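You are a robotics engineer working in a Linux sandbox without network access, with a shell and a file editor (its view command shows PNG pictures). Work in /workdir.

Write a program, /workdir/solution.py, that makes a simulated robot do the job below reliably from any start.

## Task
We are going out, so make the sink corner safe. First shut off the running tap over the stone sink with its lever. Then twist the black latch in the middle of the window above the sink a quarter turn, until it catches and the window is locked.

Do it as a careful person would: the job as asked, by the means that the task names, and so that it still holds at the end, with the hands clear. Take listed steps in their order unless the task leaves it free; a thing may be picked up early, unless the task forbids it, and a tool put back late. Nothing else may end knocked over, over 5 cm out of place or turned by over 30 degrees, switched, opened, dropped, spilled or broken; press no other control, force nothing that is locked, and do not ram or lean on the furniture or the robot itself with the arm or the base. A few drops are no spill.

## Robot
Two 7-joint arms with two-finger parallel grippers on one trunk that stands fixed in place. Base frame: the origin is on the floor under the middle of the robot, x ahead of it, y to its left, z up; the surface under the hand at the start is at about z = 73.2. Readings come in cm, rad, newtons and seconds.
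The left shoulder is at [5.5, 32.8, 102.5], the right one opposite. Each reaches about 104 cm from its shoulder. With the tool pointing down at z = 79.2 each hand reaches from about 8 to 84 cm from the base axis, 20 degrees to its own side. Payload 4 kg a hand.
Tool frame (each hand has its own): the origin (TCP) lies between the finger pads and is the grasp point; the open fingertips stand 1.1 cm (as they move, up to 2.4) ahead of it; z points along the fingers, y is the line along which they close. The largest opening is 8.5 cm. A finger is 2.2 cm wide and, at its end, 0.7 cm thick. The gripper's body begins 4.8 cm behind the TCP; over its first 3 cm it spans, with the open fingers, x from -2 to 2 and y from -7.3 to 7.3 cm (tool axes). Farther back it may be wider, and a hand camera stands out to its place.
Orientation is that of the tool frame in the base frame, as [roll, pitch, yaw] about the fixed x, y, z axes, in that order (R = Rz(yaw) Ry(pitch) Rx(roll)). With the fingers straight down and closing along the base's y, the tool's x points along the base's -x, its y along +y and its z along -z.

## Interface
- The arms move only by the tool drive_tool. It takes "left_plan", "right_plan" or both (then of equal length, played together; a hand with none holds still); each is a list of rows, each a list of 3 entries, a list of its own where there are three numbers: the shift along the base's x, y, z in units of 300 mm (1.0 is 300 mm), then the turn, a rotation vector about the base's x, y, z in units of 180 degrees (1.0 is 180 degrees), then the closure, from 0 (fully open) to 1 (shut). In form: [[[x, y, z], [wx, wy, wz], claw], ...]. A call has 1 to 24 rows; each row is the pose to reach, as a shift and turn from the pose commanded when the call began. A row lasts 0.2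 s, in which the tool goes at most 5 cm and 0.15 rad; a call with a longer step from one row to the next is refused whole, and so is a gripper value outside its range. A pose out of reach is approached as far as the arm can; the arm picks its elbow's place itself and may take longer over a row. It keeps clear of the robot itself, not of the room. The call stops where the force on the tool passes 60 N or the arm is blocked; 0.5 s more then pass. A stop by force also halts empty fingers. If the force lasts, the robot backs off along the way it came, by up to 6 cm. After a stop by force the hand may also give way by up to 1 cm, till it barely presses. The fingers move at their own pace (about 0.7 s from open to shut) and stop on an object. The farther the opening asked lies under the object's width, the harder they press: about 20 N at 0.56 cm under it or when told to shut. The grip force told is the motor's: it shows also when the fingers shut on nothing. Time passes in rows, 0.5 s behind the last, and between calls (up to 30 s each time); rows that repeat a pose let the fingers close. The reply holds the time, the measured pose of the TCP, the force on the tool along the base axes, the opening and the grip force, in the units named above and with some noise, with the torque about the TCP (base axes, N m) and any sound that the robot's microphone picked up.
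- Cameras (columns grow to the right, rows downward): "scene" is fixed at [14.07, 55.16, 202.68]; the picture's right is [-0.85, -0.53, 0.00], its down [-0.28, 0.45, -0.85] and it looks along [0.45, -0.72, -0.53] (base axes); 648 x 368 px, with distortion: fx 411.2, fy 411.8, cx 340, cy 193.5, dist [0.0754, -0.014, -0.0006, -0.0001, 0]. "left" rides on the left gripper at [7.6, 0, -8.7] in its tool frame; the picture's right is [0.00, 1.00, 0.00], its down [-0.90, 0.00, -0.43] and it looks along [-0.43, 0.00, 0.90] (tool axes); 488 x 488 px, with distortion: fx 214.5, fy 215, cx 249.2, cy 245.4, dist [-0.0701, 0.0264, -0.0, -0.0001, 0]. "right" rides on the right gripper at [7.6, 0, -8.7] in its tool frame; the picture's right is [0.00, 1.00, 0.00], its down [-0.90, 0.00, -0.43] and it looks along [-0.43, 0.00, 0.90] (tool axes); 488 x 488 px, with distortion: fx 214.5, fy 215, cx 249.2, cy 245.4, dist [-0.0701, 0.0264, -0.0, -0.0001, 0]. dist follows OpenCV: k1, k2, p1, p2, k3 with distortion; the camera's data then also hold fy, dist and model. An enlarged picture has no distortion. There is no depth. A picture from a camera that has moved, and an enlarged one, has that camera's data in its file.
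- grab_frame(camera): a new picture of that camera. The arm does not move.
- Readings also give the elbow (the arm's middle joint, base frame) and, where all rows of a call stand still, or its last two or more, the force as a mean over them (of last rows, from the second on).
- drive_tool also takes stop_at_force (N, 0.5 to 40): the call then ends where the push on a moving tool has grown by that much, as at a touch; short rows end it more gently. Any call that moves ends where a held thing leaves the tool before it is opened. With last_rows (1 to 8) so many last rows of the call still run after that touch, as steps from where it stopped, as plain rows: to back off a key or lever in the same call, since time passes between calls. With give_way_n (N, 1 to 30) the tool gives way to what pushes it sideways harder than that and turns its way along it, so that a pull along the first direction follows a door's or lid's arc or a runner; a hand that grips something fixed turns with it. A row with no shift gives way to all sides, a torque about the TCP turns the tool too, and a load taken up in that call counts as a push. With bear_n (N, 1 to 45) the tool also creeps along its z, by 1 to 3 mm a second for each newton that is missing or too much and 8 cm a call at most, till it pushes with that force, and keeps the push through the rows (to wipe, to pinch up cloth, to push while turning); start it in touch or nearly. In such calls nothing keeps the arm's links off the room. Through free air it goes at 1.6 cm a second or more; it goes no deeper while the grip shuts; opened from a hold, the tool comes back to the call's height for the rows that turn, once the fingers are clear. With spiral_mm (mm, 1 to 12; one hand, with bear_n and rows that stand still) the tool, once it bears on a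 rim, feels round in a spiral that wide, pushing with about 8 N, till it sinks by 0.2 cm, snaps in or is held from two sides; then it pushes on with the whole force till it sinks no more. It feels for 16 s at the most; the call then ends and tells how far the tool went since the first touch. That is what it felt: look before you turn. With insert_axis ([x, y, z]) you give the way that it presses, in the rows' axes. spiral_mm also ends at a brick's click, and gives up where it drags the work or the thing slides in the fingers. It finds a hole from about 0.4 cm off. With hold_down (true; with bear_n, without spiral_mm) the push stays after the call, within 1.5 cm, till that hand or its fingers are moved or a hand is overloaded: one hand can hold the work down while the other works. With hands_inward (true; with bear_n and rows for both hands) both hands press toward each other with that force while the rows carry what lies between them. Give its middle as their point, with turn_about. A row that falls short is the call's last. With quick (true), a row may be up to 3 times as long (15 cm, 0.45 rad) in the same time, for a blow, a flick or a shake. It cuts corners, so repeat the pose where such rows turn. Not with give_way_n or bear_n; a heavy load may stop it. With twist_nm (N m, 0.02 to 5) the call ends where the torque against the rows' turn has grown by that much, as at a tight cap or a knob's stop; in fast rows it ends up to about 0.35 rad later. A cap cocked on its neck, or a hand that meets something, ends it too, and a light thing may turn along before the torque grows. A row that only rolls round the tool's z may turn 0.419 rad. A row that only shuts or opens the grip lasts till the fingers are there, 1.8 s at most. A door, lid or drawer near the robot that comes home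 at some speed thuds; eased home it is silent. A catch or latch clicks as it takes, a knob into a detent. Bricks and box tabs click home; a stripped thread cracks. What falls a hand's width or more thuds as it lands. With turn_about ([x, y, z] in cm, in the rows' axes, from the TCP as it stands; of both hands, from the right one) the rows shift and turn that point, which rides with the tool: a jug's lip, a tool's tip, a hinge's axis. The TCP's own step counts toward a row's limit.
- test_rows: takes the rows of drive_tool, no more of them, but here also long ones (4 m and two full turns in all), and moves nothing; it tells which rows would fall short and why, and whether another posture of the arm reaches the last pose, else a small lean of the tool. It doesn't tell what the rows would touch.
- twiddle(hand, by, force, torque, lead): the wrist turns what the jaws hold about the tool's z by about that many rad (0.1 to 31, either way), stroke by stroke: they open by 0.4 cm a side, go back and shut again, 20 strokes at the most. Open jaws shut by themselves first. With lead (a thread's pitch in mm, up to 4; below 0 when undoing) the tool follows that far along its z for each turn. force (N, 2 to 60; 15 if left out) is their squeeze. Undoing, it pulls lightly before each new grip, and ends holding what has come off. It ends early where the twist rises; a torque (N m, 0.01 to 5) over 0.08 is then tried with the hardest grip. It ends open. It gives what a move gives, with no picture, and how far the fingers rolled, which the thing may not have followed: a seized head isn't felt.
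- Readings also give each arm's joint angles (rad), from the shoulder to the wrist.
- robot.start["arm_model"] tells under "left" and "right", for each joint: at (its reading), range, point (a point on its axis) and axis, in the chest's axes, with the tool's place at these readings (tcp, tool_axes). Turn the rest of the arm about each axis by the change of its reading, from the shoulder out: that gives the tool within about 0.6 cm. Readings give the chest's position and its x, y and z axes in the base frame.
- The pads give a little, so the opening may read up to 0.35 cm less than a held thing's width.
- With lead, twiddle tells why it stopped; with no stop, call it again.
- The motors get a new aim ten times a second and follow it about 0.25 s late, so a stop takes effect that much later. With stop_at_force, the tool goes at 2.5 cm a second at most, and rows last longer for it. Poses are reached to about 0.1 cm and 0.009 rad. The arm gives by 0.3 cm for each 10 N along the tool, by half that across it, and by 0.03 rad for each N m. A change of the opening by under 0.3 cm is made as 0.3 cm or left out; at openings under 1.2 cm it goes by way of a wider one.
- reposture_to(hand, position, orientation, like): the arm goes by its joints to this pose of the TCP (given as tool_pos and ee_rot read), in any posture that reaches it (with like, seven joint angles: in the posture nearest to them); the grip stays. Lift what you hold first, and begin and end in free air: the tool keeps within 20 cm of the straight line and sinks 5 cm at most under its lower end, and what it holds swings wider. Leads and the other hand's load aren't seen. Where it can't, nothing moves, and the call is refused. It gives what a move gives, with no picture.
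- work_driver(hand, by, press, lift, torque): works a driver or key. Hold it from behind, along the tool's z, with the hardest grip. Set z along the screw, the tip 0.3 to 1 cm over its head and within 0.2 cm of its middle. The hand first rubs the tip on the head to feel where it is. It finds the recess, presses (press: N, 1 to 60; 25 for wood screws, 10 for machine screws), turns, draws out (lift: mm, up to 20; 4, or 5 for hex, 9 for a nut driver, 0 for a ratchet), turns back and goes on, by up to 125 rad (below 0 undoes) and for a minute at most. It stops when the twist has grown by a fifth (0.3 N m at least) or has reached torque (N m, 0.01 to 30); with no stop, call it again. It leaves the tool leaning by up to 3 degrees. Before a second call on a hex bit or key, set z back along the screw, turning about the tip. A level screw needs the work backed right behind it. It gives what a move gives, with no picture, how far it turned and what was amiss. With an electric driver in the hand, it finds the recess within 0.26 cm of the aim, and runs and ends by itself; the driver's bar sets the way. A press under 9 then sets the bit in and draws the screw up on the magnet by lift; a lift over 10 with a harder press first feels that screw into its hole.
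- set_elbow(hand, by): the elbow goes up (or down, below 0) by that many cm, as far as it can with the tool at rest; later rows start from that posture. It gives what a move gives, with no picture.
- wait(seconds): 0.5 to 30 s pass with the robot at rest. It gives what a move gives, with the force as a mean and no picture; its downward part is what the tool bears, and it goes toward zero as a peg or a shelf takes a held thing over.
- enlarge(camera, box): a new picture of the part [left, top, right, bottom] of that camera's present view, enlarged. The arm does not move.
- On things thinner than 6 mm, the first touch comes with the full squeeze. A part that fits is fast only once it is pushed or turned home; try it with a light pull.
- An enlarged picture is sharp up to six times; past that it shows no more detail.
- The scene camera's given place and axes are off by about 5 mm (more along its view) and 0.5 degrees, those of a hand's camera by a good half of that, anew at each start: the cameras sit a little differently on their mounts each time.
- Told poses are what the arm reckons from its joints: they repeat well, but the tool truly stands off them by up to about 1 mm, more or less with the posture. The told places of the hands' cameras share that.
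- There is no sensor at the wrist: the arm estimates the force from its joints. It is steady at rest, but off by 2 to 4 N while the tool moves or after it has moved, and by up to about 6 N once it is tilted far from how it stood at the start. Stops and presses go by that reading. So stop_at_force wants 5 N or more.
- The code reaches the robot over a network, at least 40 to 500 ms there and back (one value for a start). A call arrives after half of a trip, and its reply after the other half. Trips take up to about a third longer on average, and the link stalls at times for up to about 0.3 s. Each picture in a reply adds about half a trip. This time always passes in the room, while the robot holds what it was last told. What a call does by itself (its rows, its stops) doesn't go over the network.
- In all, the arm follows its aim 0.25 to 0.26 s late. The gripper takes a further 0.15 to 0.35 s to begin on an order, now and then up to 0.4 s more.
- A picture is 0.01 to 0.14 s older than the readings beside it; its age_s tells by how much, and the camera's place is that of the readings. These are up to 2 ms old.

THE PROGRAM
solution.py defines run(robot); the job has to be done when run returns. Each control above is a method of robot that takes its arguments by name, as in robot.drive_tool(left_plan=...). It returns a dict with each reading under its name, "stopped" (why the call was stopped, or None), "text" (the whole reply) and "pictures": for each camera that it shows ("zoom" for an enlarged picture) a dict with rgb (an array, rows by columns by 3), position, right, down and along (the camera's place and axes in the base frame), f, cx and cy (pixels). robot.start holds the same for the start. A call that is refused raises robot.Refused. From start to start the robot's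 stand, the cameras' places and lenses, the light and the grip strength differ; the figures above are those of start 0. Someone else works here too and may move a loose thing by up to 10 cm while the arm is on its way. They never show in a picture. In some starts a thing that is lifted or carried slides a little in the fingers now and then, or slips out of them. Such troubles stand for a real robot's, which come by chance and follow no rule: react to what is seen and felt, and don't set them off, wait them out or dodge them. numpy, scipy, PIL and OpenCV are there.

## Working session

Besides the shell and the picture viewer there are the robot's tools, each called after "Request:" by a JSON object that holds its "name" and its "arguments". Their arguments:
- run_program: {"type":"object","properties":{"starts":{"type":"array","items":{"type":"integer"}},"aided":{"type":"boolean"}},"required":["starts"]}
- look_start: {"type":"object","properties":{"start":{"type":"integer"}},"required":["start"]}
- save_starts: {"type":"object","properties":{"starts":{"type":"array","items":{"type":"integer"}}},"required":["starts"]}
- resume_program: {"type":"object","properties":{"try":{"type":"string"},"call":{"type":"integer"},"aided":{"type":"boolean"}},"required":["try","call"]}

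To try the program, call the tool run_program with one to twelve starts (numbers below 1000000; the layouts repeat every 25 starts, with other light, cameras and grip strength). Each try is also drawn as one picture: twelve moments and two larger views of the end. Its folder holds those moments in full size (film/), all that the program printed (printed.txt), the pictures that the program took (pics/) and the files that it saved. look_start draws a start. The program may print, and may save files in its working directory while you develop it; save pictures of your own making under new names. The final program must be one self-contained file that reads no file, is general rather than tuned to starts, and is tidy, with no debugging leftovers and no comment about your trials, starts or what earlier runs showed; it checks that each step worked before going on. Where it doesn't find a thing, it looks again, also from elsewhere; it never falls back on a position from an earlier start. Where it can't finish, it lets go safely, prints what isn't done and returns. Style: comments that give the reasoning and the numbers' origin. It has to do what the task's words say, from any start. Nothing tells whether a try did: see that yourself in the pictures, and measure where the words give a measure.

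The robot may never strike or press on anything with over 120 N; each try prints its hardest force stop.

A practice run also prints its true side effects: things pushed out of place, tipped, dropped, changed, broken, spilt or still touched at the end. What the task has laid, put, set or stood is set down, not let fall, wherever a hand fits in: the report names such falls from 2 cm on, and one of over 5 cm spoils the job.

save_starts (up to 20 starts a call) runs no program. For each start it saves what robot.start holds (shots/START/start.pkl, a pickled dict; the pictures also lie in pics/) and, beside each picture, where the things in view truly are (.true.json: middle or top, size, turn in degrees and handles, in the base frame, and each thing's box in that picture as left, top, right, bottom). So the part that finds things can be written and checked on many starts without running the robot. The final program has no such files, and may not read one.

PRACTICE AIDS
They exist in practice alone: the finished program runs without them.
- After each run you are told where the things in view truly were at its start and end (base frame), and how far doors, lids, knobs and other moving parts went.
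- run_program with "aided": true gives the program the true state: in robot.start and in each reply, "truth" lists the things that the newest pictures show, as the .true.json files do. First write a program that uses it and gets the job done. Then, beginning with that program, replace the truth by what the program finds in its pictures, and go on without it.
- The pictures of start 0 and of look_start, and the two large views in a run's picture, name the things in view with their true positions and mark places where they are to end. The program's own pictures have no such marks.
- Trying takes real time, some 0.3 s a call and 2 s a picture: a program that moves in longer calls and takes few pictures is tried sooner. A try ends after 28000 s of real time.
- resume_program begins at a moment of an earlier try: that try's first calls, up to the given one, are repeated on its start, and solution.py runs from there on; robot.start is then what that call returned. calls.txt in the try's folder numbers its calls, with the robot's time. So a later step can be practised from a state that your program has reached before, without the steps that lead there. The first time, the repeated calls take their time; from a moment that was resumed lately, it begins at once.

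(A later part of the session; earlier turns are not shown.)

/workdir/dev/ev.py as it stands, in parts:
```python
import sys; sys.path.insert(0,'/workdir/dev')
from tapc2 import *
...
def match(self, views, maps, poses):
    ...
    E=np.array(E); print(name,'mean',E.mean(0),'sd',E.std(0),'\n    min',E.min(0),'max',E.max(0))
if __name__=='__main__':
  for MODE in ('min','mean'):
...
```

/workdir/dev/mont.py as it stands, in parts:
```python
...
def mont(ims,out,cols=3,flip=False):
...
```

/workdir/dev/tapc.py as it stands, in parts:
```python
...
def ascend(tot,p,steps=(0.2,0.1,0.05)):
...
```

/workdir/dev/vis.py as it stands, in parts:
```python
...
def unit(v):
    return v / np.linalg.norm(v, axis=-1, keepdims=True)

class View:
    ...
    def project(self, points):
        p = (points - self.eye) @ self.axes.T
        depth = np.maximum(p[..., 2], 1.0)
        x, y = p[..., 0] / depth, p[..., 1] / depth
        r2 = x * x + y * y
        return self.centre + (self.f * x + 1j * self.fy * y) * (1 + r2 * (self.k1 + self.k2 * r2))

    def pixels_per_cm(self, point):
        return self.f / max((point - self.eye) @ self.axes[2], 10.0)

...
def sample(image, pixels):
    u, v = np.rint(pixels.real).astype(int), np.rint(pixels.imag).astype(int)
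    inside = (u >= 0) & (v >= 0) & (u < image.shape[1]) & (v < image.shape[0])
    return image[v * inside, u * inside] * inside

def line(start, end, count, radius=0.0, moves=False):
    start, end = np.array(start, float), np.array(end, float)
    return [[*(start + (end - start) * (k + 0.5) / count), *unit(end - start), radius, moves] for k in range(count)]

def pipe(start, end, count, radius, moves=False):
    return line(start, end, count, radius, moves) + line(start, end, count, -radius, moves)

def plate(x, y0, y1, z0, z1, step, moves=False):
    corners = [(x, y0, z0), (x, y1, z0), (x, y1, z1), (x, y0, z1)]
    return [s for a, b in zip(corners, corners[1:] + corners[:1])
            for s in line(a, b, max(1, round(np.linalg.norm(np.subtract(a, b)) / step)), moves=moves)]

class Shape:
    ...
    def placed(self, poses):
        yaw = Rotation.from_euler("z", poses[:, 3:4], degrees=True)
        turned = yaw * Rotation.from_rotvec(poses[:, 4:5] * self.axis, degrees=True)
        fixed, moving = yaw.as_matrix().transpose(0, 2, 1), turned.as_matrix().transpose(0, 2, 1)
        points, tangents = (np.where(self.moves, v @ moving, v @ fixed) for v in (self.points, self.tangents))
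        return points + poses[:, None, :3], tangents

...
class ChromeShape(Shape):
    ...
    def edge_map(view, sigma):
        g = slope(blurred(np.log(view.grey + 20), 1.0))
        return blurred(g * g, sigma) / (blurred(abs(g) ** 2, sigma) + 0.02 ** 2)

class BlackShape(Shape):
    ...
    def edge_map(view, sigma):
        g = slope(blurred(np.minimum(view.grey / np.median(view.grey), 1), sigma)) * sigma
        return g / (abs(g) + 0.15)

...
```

View /workdir/m.png

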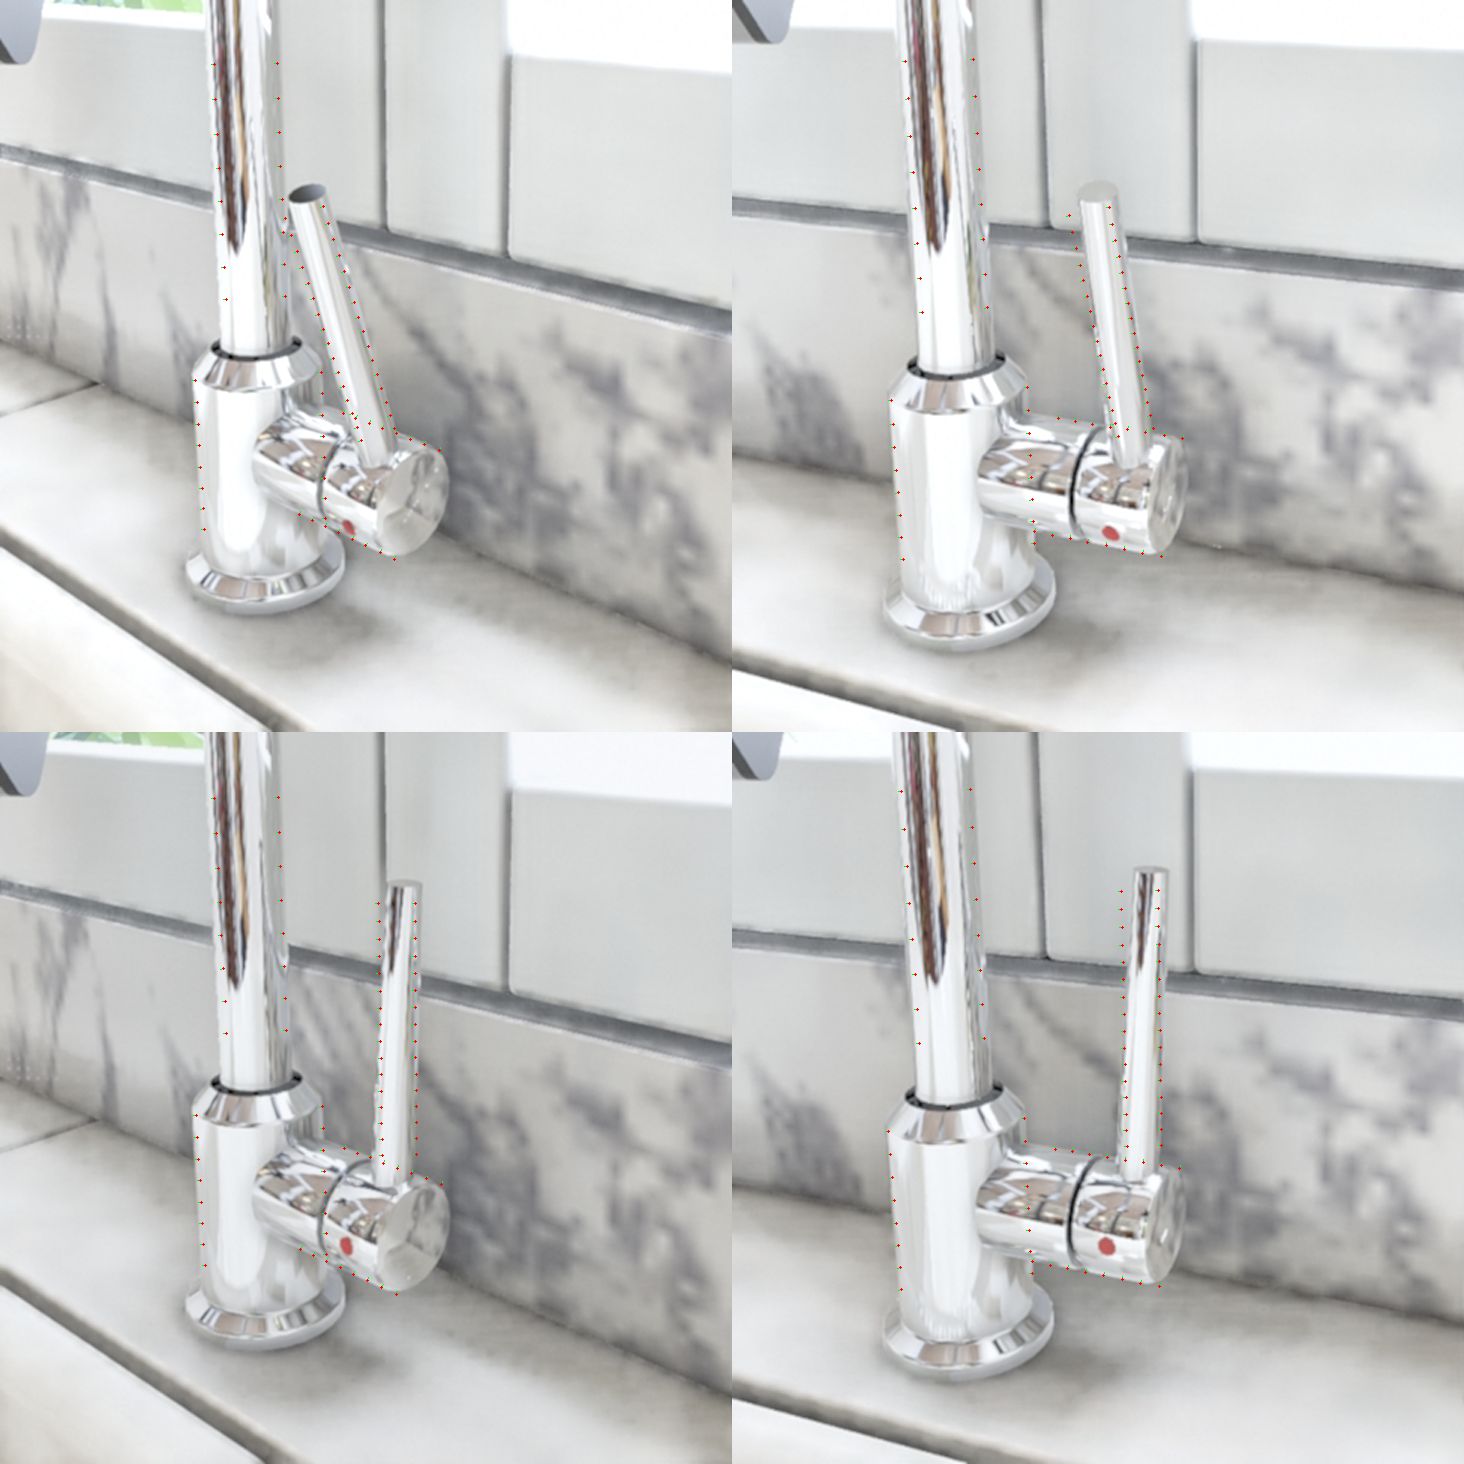

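View /workdir/m2.png

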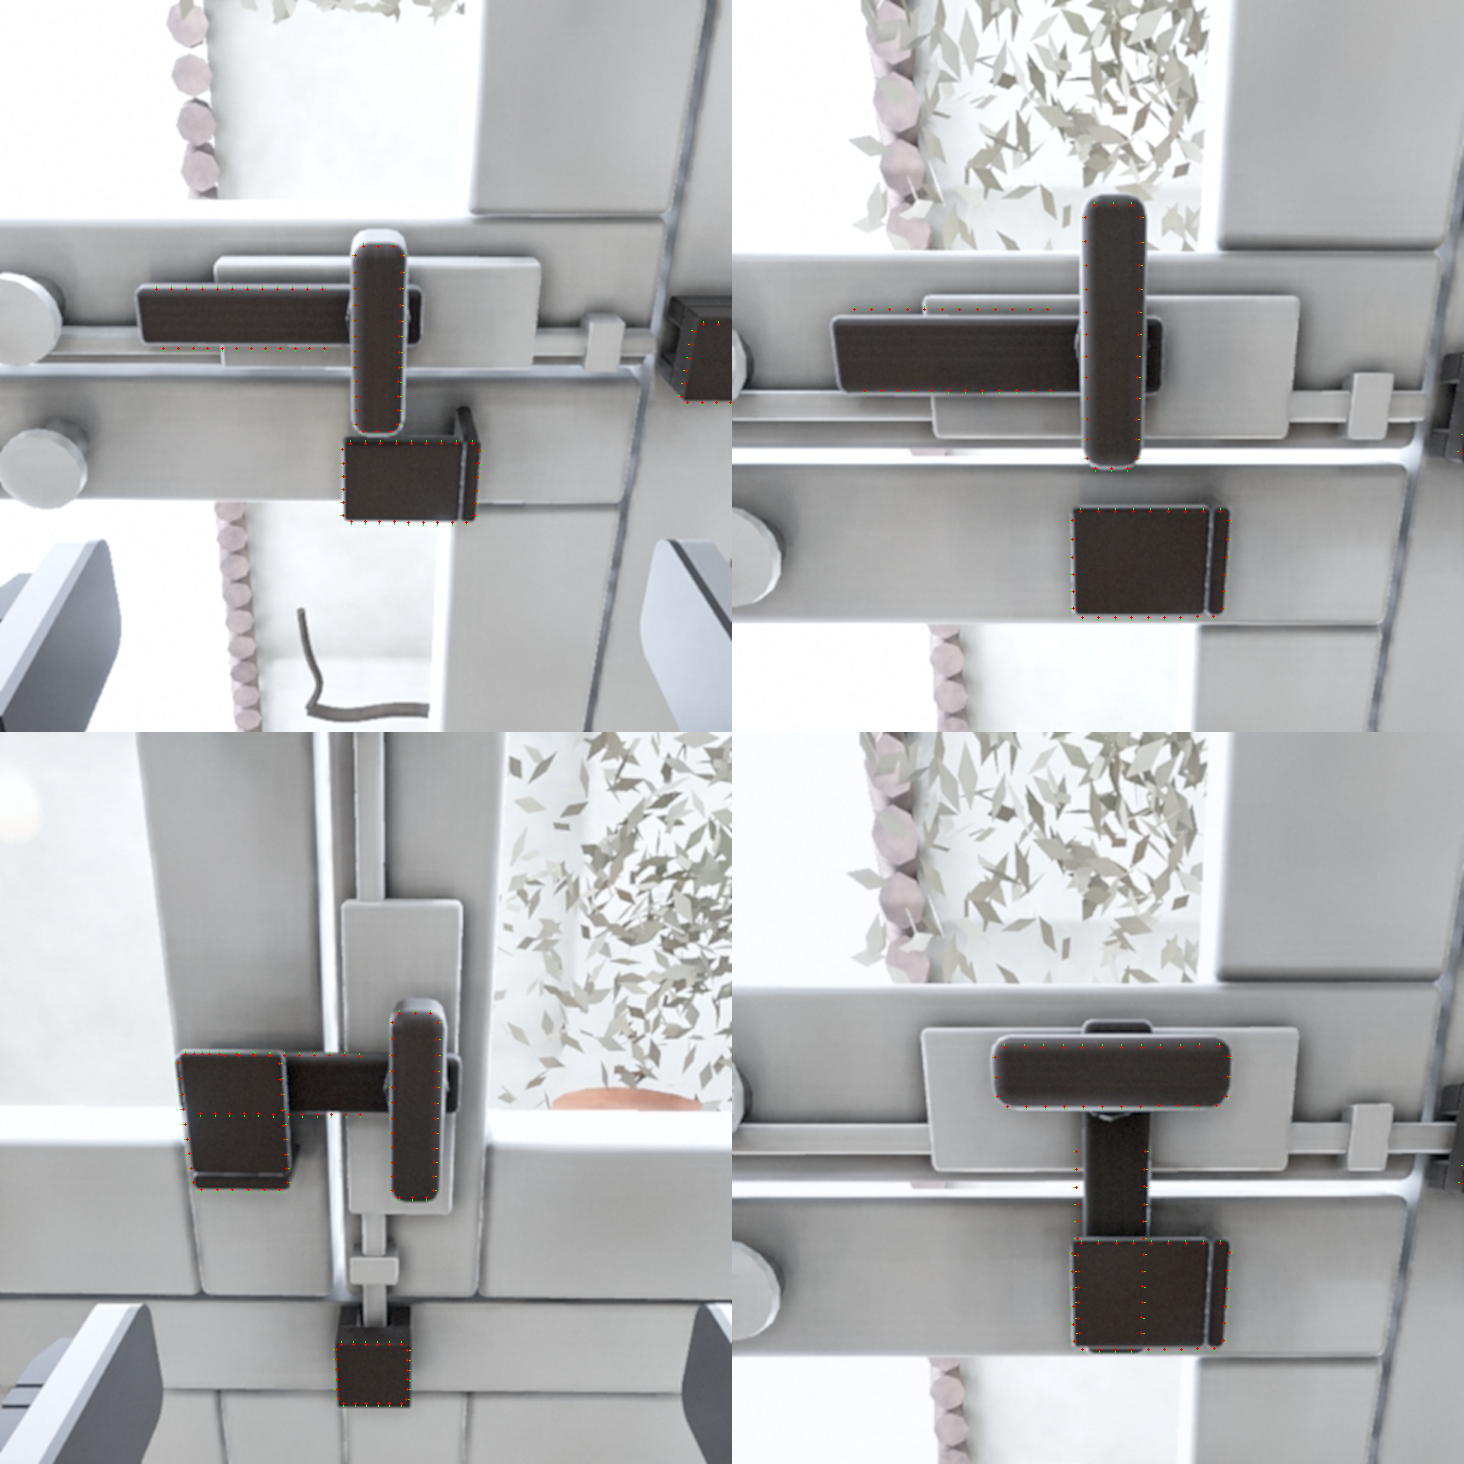

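```bash
cd /workdir && cat > dev/dims3.py <<'EOF'
import sys; sys.path.insert(0,'/workdir/dev')
from ev import *
def mix(p):
    y0,y1,rl,rb,rh,rr=p
    return ChromeShape(pipe((0,y0,2.2),(0,y1,10.2),16,rl,True)+pipe((0,0,-3.6),(0,0,2.6),8,rb)+pipe((0,-2.6,0),(0,-7.3,0),8,rh)+pipe((0,0,4.4),(0,0,13),8,rr),(0,-1,0))
def lt(p,step=0.5):
    bx,bw,bl,tx,tw,kx,k0,k1,k2,k3,rx,r0,r1,r2,r3=p
    return BlackShape(plate(bx,-bw,bw,-bl,bl,step,True)+line((tx,1.5,-tw),(tx,7.3,-tw),12,moves=True)+line((tx,7.3,tw),(tx,1.5,tw),12,moves=True)+plate(kx,k0,k1,k2,k3,step)+plate(rx,r0,r1,r2,r3,step),(1,0,0))
if __name__=='__main__':
    X=[];Y=[]
    for i,(L,tap,lat) in D.items():
        lat=lat+[1,0,0]
        for k,a in (('Cz',20),('Dz',20),('C2z',0),('D2z',0)):
            v=CV(L[k],OFF[i]); X.append((v,ChromeShape.edge_map(v,0.12*v.pixels_per_cm(tap)),np.array([[*tap,0,a]])))
        for k,a in (('Kz',90),('Jz',90),('Iz',90),('I2z',90),('Oz',0),('J2z',0)):
            v=CV(L[k],OFF[i]); Y.append((v,BlackShape.edge_map(v,0.15*v.pixels_per_cm(lat)),np.array([[*lat,0,a]])))
    def tot(p):
        S=mix(p); return np.mean([S.match([v],[m],q)[0] for v,m,q in X])
    print(ascend(tot,[-6.1,-6.6,0.5,2.1,1.7,1.0],(0.1,0.05)))
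    def tot(p):
        S=lt(p); return np.mean([S.match([v],[m],q)[0] for v,m,q in Y])
    for tx in (2.3,2.8,3.2):
        print(ascend(tot,[-.45,.65,2.9,tx,.95,1.4,4.25,7.45,-3.55,1.15,1.75,.1,2.85,-13.2,-10.3],(0.1,0.05)))
EOF
time python3 dev/dims3.py
```

```text
(array([-5.9 , -6.45,  0.4 ,  2.1 ,  1.65,  0.  ]), np.float64(0.5331929094410933))
(array([ -0.45,   0.65,   2.9 ,   2.  ,   0.95,   1.6 ,   4.25,   7.55,  -3.6 ,   1.15,   1.75,   0.15,   2.85, -13.2 , -10.3 ]), np.float64(0.3854752604777242))
(array([ -0.45,   0.65,   2.9 ,   2.  ,   0.95,   1.6 ,   4.25,   7.55,  -3.6 ,   1.15,   1.75,   0.15,   2.85, -13.2 , -10.3 ]), np.float64(0.3854752604777242))
(array([ -0.45,   0.65,   2.9 ,   2.  ,   0.95,   1.6 ,   4.25,   7.55,  -3.6 ,   1.15,   1.75,   0.15,   2.85, -13.2 , -10.3 ]), np.float64(0.3854752604777242))
real	0m6.387s
user	0m5.999s
sys	0m0.620s
```

```bash
cd /workdir && cat > dev/dims4.py <<'EOF'
import sys; sys.path.insert(0,'/workdir/dev')
from dims3 import *
from scipy.optimize import minimize
Y=[]
for i,(L,tap,lat) in D.items():
    lat=lat+[1,0,0]
    for k,a in (('Kz',90),('Jz',90)):
        v=CV(L[k],OFF[i]); Y.append((v,BlackShape.edge_map(v,0.15*v.pixels_per_cm(lat)),np.array([[*lat,0,a]])))
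def tot(p):
    S=lt(p); return np.mean([S.match([v],[m],q)[0] for v,m,q in Y])
p0=[-.45,.65,2.9,2.5,.95,1.8,4.25,7.45,-3.55,1.15,1.75,.1,2.85,-13.2,-10.3]
p,b=ascend(tot,p0,(0.2,0.1,0.05)); print(p,b)
for P in (p,p0):
  S=lt(P)
  for ks,a in ((('Kz','Jz'),90),(('Iz','I2z'),90),(('Kz','Iz'),90),(('Jz','Iz'),90),(('Jz','I2z'),90),(('Kz','Jz','Iz','I2z'),90),(('Oz','J2z'),0)):
    E=[]
    for i,(L,tap,lat) in D.items():
        lat=lat+[1,0,0]
        q,sc=S.fit([CV(L[k],OFF[i]) for k in ks],np.array([[*lat,0,a]]),[.5,.5,.5,3,4],[0.4,0.2,0.1]); E.append([*(q-[*lat,0,a]),sc])
    print(ks,np.mean(E,0),np.std(E,0))
EOF
time python3 dev/dims4.py
```

```text
[ -0.3    0.6    2.9    2.05   0.85   1.55   4.15   7.45  -3.6    1.15   2.15   0.15   2.85 -11.   -10.5 ] 0.426948818167544
('Kz', 'Jz') [ 0.25  0.01 -0.02  1.79 -0.08  0.45] [0.12 0.1  0.09 0.71 0.23 0.01]
('Iz', 'I2z') [-0.16  0.15 -0.01 -1.44 -1.14  0.41] [0.2  0.07 0.07 0.54 0.4  0.02]
('Kz', 'Iz') [ 0.2   0.09  0.01  0.68 -0.09  0.41] [0.24 0.07 0.09 0.64 0.51 0.02]
('Jz', 'Iz') [ 0.    0.06  0.   -0.01 -0.87  0.4 ] [0.2  0.07 0.1  1.2  0.54 0.03]
('Jz', 'I2z') [-0.13  0.13 -0.03 -1.7  -0.92  0.42] [0.19 0.08 0.08 0.83 0.48 0.02]
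('Kz', 'Jz', 'Iz', 'I2z') [ 0.11  0.1  -0.02  0.27 -0.6   0.4 ] [0.14 0.07 0.08 0.59 0.28 0.02]
('Oz', 'J2z') [-0.21  0.01  0.06  0.32  1.54  0.34] [0.28 0.08 0.07 0.91 0.36 0.02]
('Kz', 'Jz') [ 0.08 -0.05 -0.02  2.59 -0.52  0.42] [0.09 0.1  0.09 0.56 0.24 0.01]
('Iz', 'I2z') [ 0.06  0.   -0.03  2.47 -0.99  0.41] [0.19 0.06 0.07 0.37 0.28 0.02]
('Kz', 'Iz') [ 0.21  0.02 -0.01  2.52 -0.72  0.39] [0.22 0.07 0.08 0.5  0.53 0.01]
('Jz', 'Iz') [ 0.12 -0.08 -0.01  3.32 -0.73  0.36] [0.15 0.08 0.09 0.54 0.42 0.02]
('Jz', 'I2z') [ 0.09 -0.04 -0.03  2.83 -0.77  0.42] [0.18 0.09 0.09 0.63 0.57 0.02]
('Kz', 'Jz', 'Iz', 'I2z') [ 0.1  -0.01 -0.02  2.54 -0.73  0.39] [0.17 0.08 0.08 0.37 0.31 0.02]
('Oz', 'J2z') [-0.09 -0.01 -0.    1.95  0.31  0.38] [0.22 0.07 0.07 0.78 0.51 0.03]
real	0m38.006s
user	0m37.016s
sys	0m1.190s
```

```bash
cd /workdir && cat > dev/dims5.py <<'EOF'
import sys; sys.path.insert(0,'/workdir/dev')
from dims3 import *
for P in ([-.45,.65,2.9,2.5,.9,1.55,4.2,7.45,-3.6,1.15,1.75,.1,2.85,-13.2,-10.4],[-.4,.65,2.9,2.4,.9,1.5,4.2,7.45,-3.6,1.15,1.9,.1,2.85,-13.2,-10.4]):
  S=lt(P)
  for ks,a in ((('Kz','Jz'),90),(('Iz','I2z'),90),(('Kz','Jz','Iz','I2z'),90),(('Oz','J2z'),0)):
    E=[]
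    for i,(L,tap,lat) in D.items():
        lat=lat+[1,0,0]
        q,sc=S.fit([CV(L[k],OFF[i]) for k in ks],np.array([[*lat,0,a]]),[.5,.5,.5,3,4],[0.4,0.2,0.1]); E.append([*(q-[*lat,0,a]),sc])
    print(ks,np.mean(E,0),np.std(E,0))
for P in ([-5.9,-6.45,.45,2.1,1.65,.9],[-6.0,-6.55,.5,2.1,1.7,1.0],[-6.0,-6.55,.4,2.1,1.65,0.6]):
  S=mix(P)
  for ks,a in ((('Cz','Dz'),20),(('C2z','D2z'),0)):
    E=[]
    for i,(L,tap,lat) in D.items():
        q,sc=S.fit([CV(L[k],OFF[i]) for k in ks],np.array([[*tap,0,b] for b in range(0,41,5)]),[1,1,1,3,6],[0.7,0.4,0.2,0.1]); 
        pt=lambda q: ChromeShape(line((0,P[1]+.12,8.3),(0,P[1]+.12,8.301),1,moves=True),(0,-1,0)).placed(np.array([q]))[0][0,0]
        E.append([*(q-[*tap,0,a]),sc,*(pt(q)-pt([*tap,0,a]))])
    print(P,ks,np.mean(E,0),np.std(E,0))
EOF
time python3 dev/dims5.py
```

```text
('Kz', 'Jz') [ 0.14 -0.03 -0.01  1.52 -0.82  0.43] [0.07 0.09 0.09 0.64 0.2  0.01]
('Iz', 'I2z') [ 0.07  0.05 -0.02  1.   -1.26  0.41] [0.2  0.07 0.07 0.28 0.35 0.02]
('Kz', 'Jz', 'Iz', 'I2z') [ 0.16  0.03 -0.02  1.31 -0.92  0.4 ] [0.15 0.07 0.08 0.36 0.29 0.02]
('Oz', 'J2z') [-0.08 -0.    0.02  1.11  0.16  0.36] [0.17 0.08 0.06 0.53 0.56 0.03]
('Kz', 'Jz') [ 0.17 -0.02 -0.02  1.26 -0.74  0.43] [0.09 0.1  0.09 0.56 0.33 0.01]
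('Iz', 'I2z') [ 0.01  0.06 -0.02  0.28 -1.39  0.41] [0.16 0.06 0.07 0.34 0.28 0.02]
('Kz', 'Jz', 'Iz', 'I2z') [ 0.13  0.04 -0.02  0.79 -1.01  0.39] [0.16 0.06 0.08 0.38 0.3  0.02]
('Oz', 'J2z') [-0.23 -0.    0.05  0.31  0.44  0.37] [0.18 0.07 0.07 0.4  0.57 0.03]
[-5.9, -6.45, 0.45, 2.1, 1.65, 0.9] ('Cz', 'Dz') [-0.09  0.02 -0.11  1.48  0.9   0.57 -0.05 -0.05 -0.16] [0.13 0.13 0.19 0.43 0.51 0.04 0.11 0.12 0.19]
[-5.9, -6.45, 0.45, 2.1, 1.65, 0.9] ('C2z', 'D2z') [-0.13 -0.04  0.05 -1.08 -1.88  0.58  0.02 -0.04  0.04] [0.12 0.12 0.18 1.05 1.14 0.03 0.14 0.12 0.18]
[-6.0, -6.55, 0.5, 2.1, 1.7, 1.0] ('Cz', 'Dz') [ 0.03  0.07 -0.16  0.89  1.12  0.56 -0.02  0.02 -0.22] [0.11 0.12 0.21 0.85 0.75 0.04 0.09 0.12 0.23]
[-6.0, -6.55, 0.5, 2.1, 1.7, 1.0] ('C2z', 'D2z') [-0.    0.04 -0.   -1.5  -1.55  0.57  0.05  0.03 -0.01] [0.1  0.12 0.19 0.64 0.62 0.03 0.08 0.12 0.19]
[-6.0, -6.55, 0.4, 2.1, 1.65, 0.6] ('Cz', 'Dz') [-0.08  0.06 -0.13  1.29  1.71  0.6  -0.16 -0.01 -0.21] [0.12 0.13 0.19 0.49 0.85 0.04 0.13 0.12 0.21]
[-6.0, -6.55, 0.4, 2.1, 1.65, 0.6] ('C2z', 'D2z') [-0.13  0.01  0.08 -1.57 -1.2   0.61 -0.13  0.    0.08] [0.11 0.12 0.19 0.9  0.49 0.02 0.09 0.12 0.19]
real	0m40.465s
user	0m39.401s
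sys	0m1.328s
```

```bash
cd /workdir && cat > dev/stream.py <<'EOF'
import sys; sys.path.insert(0,'/workdir/dev')
from ev import *
def strip(pic,off,tap,z0=13,z1=-12):
    v=CV(pic,off); noz=tap+[-19,0,0]
    side=unit(np.cross([0,0,1],noz-v.eye))
    P=noz+np.arange(z0,z1,-0.1)[:,None,None]*[0,0,1]+np.arange(-2.5,2.51,0.1)[None,:,None]*side
    return sample(pic['rgb'][...,2].astype(np.float32),v.project(P)),v.project(P)
def ridge(s,k=7):
    s=cv2.GaussianBlur(np.log(s+20),(0,0),1.5)
    r=np.minimum(s[:,k:-k]-s[:,:-2*k],s[:,k:-k]-s[:,2*k:])
    return np.median(r,0).max(), np.median(r.max(1)), np.clip(r,0,None).mean(0).max()
ims=[]
for i,(L,tap,lat) in D.items():
    row=[]
    for k in ('Sz','S2z','S','S2'):
        s,_=strip(L[k],OFF[i],tap,5,-10); row.append(ridge(s))
        if 'z' in k: ims.append(strip(L[k],OFF[i],tap,15,-20)[0].astype(np.uint8))
    print(i,(np.array(row).T*100).round(1).tolist())
mont(ims,'/workdir/m.png',cols=24)
EOF
time python3 dev/stream.py
```

```text
1 [[34.099998474121094, -3.0, 30.399999618530273, -4.400000095367432], [35.20000076293945, -1.0, 31.200000762939453, -2.4000000953674316], [34.20000076293945, 0.4000000059604645, 29.299999237060547, 0.4000000059604645]]
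2 [[41.0, -3.200000047683716, 38.900001525878906, -4.800000190734863], [42.29999923706055, -0.30000001192092896, 39.5, -1.600000023841858], [39.20000076293945, 0.5, 36.599998474121094, 0.6000000238418579]]
3 [[42.900001525878906, -1.7999999523162842, 33.900001525878906, -2.799999952316284], [45.29999923706055, -0.4000000059604645, 35.099998474121094, -1.2000000476837158], [41.099998474121094, 0.30000001192092896, 32.29999923706055, 0.6000000238418579]]
4 [[38.900001525878906, -0.30000001192092896, 41.099998474121094, -2.5999999046325684], [38.900001525878906, 0.8999999761581421, 41.400001525878906, -2.0], [39.099998474121094, 0.5, 38.70000076293945, 0.5]]
5 [[37.20000076293945, -3.0, 42.599998474121094, -3.0999999046325684], [38.400001525878906, -2.0, 43.099998474121094, -1.2000000476837158], [35.5, 0.699999988079071, 38.20000076293945, 0.4000000059604645]]
6 [[50.79999923706055, -2.799999952316284, 41.599998474121094, -1.7999999523162842], [51.099998474121094, 1.899999976158142, 42.400001525878906, 0.4000000059604645], [47.400001525878906, 0.5, 45.70000076293945, 0.30000001192092896]]
7 [[41.70000076293945, -2.0999999046325684, 31.600000381469727, -2.4000000953674316], [42.400001525878906, 0.6000000238418579, 32.79999923706055, -0.800000011920929], [38.599998474121094, 0.6000000238418579, 30.600000381469727, 0.4000000059604645]]
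8 [[37.599998474121094, -2.700000047683716, 34.79999923706055, -2.5999999046325684], [39.400001525878906, -1.399999976158142, 35.29999923706055, -1.100000023841858], [36.70000076293945, 0.6000000238418579, 34.099998474121094, 0.4000000059604645]]
9 [[38.20000076293945, -1.2999999523162842, 29.899999618530273, -3.5999999046325684], [38.599998474121094, -0.4000000059604645, 32.0, -1.7999999523162842], [36.599998474121094, 0.30000001192092896, 31.0, 0.5]]
10 [[38.5, -2.5999999046325684, 44.400001525878906, -4.199999809265137], [39.70000076293945, -0.699999988079071, 46.400001525878906, -2.299999952316284], [39.900001525878906, 0.20000000298023224, 44.70000076293945, 0.6000000238418579]]
11 [[28.299999237060547, -3.0, 25.200000762939453, -3.4000000953674316], [29.5, -0.8999999761581421, 25.299999237060547, -1.2000000476837158], [30.0, 0.5, 26.700000762939453, 0.5]]
12 [[34.29999923706055, -1.100000023841858, 26.299999237060547, -2.700000047683716], [36.20000076293945, 0.30000001192092896, 26.700000762939453, -1.899999976158142], [32.900001525878906, 0.5, 27.399999618530273, 0.30000001192092896]]
real	0m0.685s
user	0m0.709s
sys	0m0.168s
```

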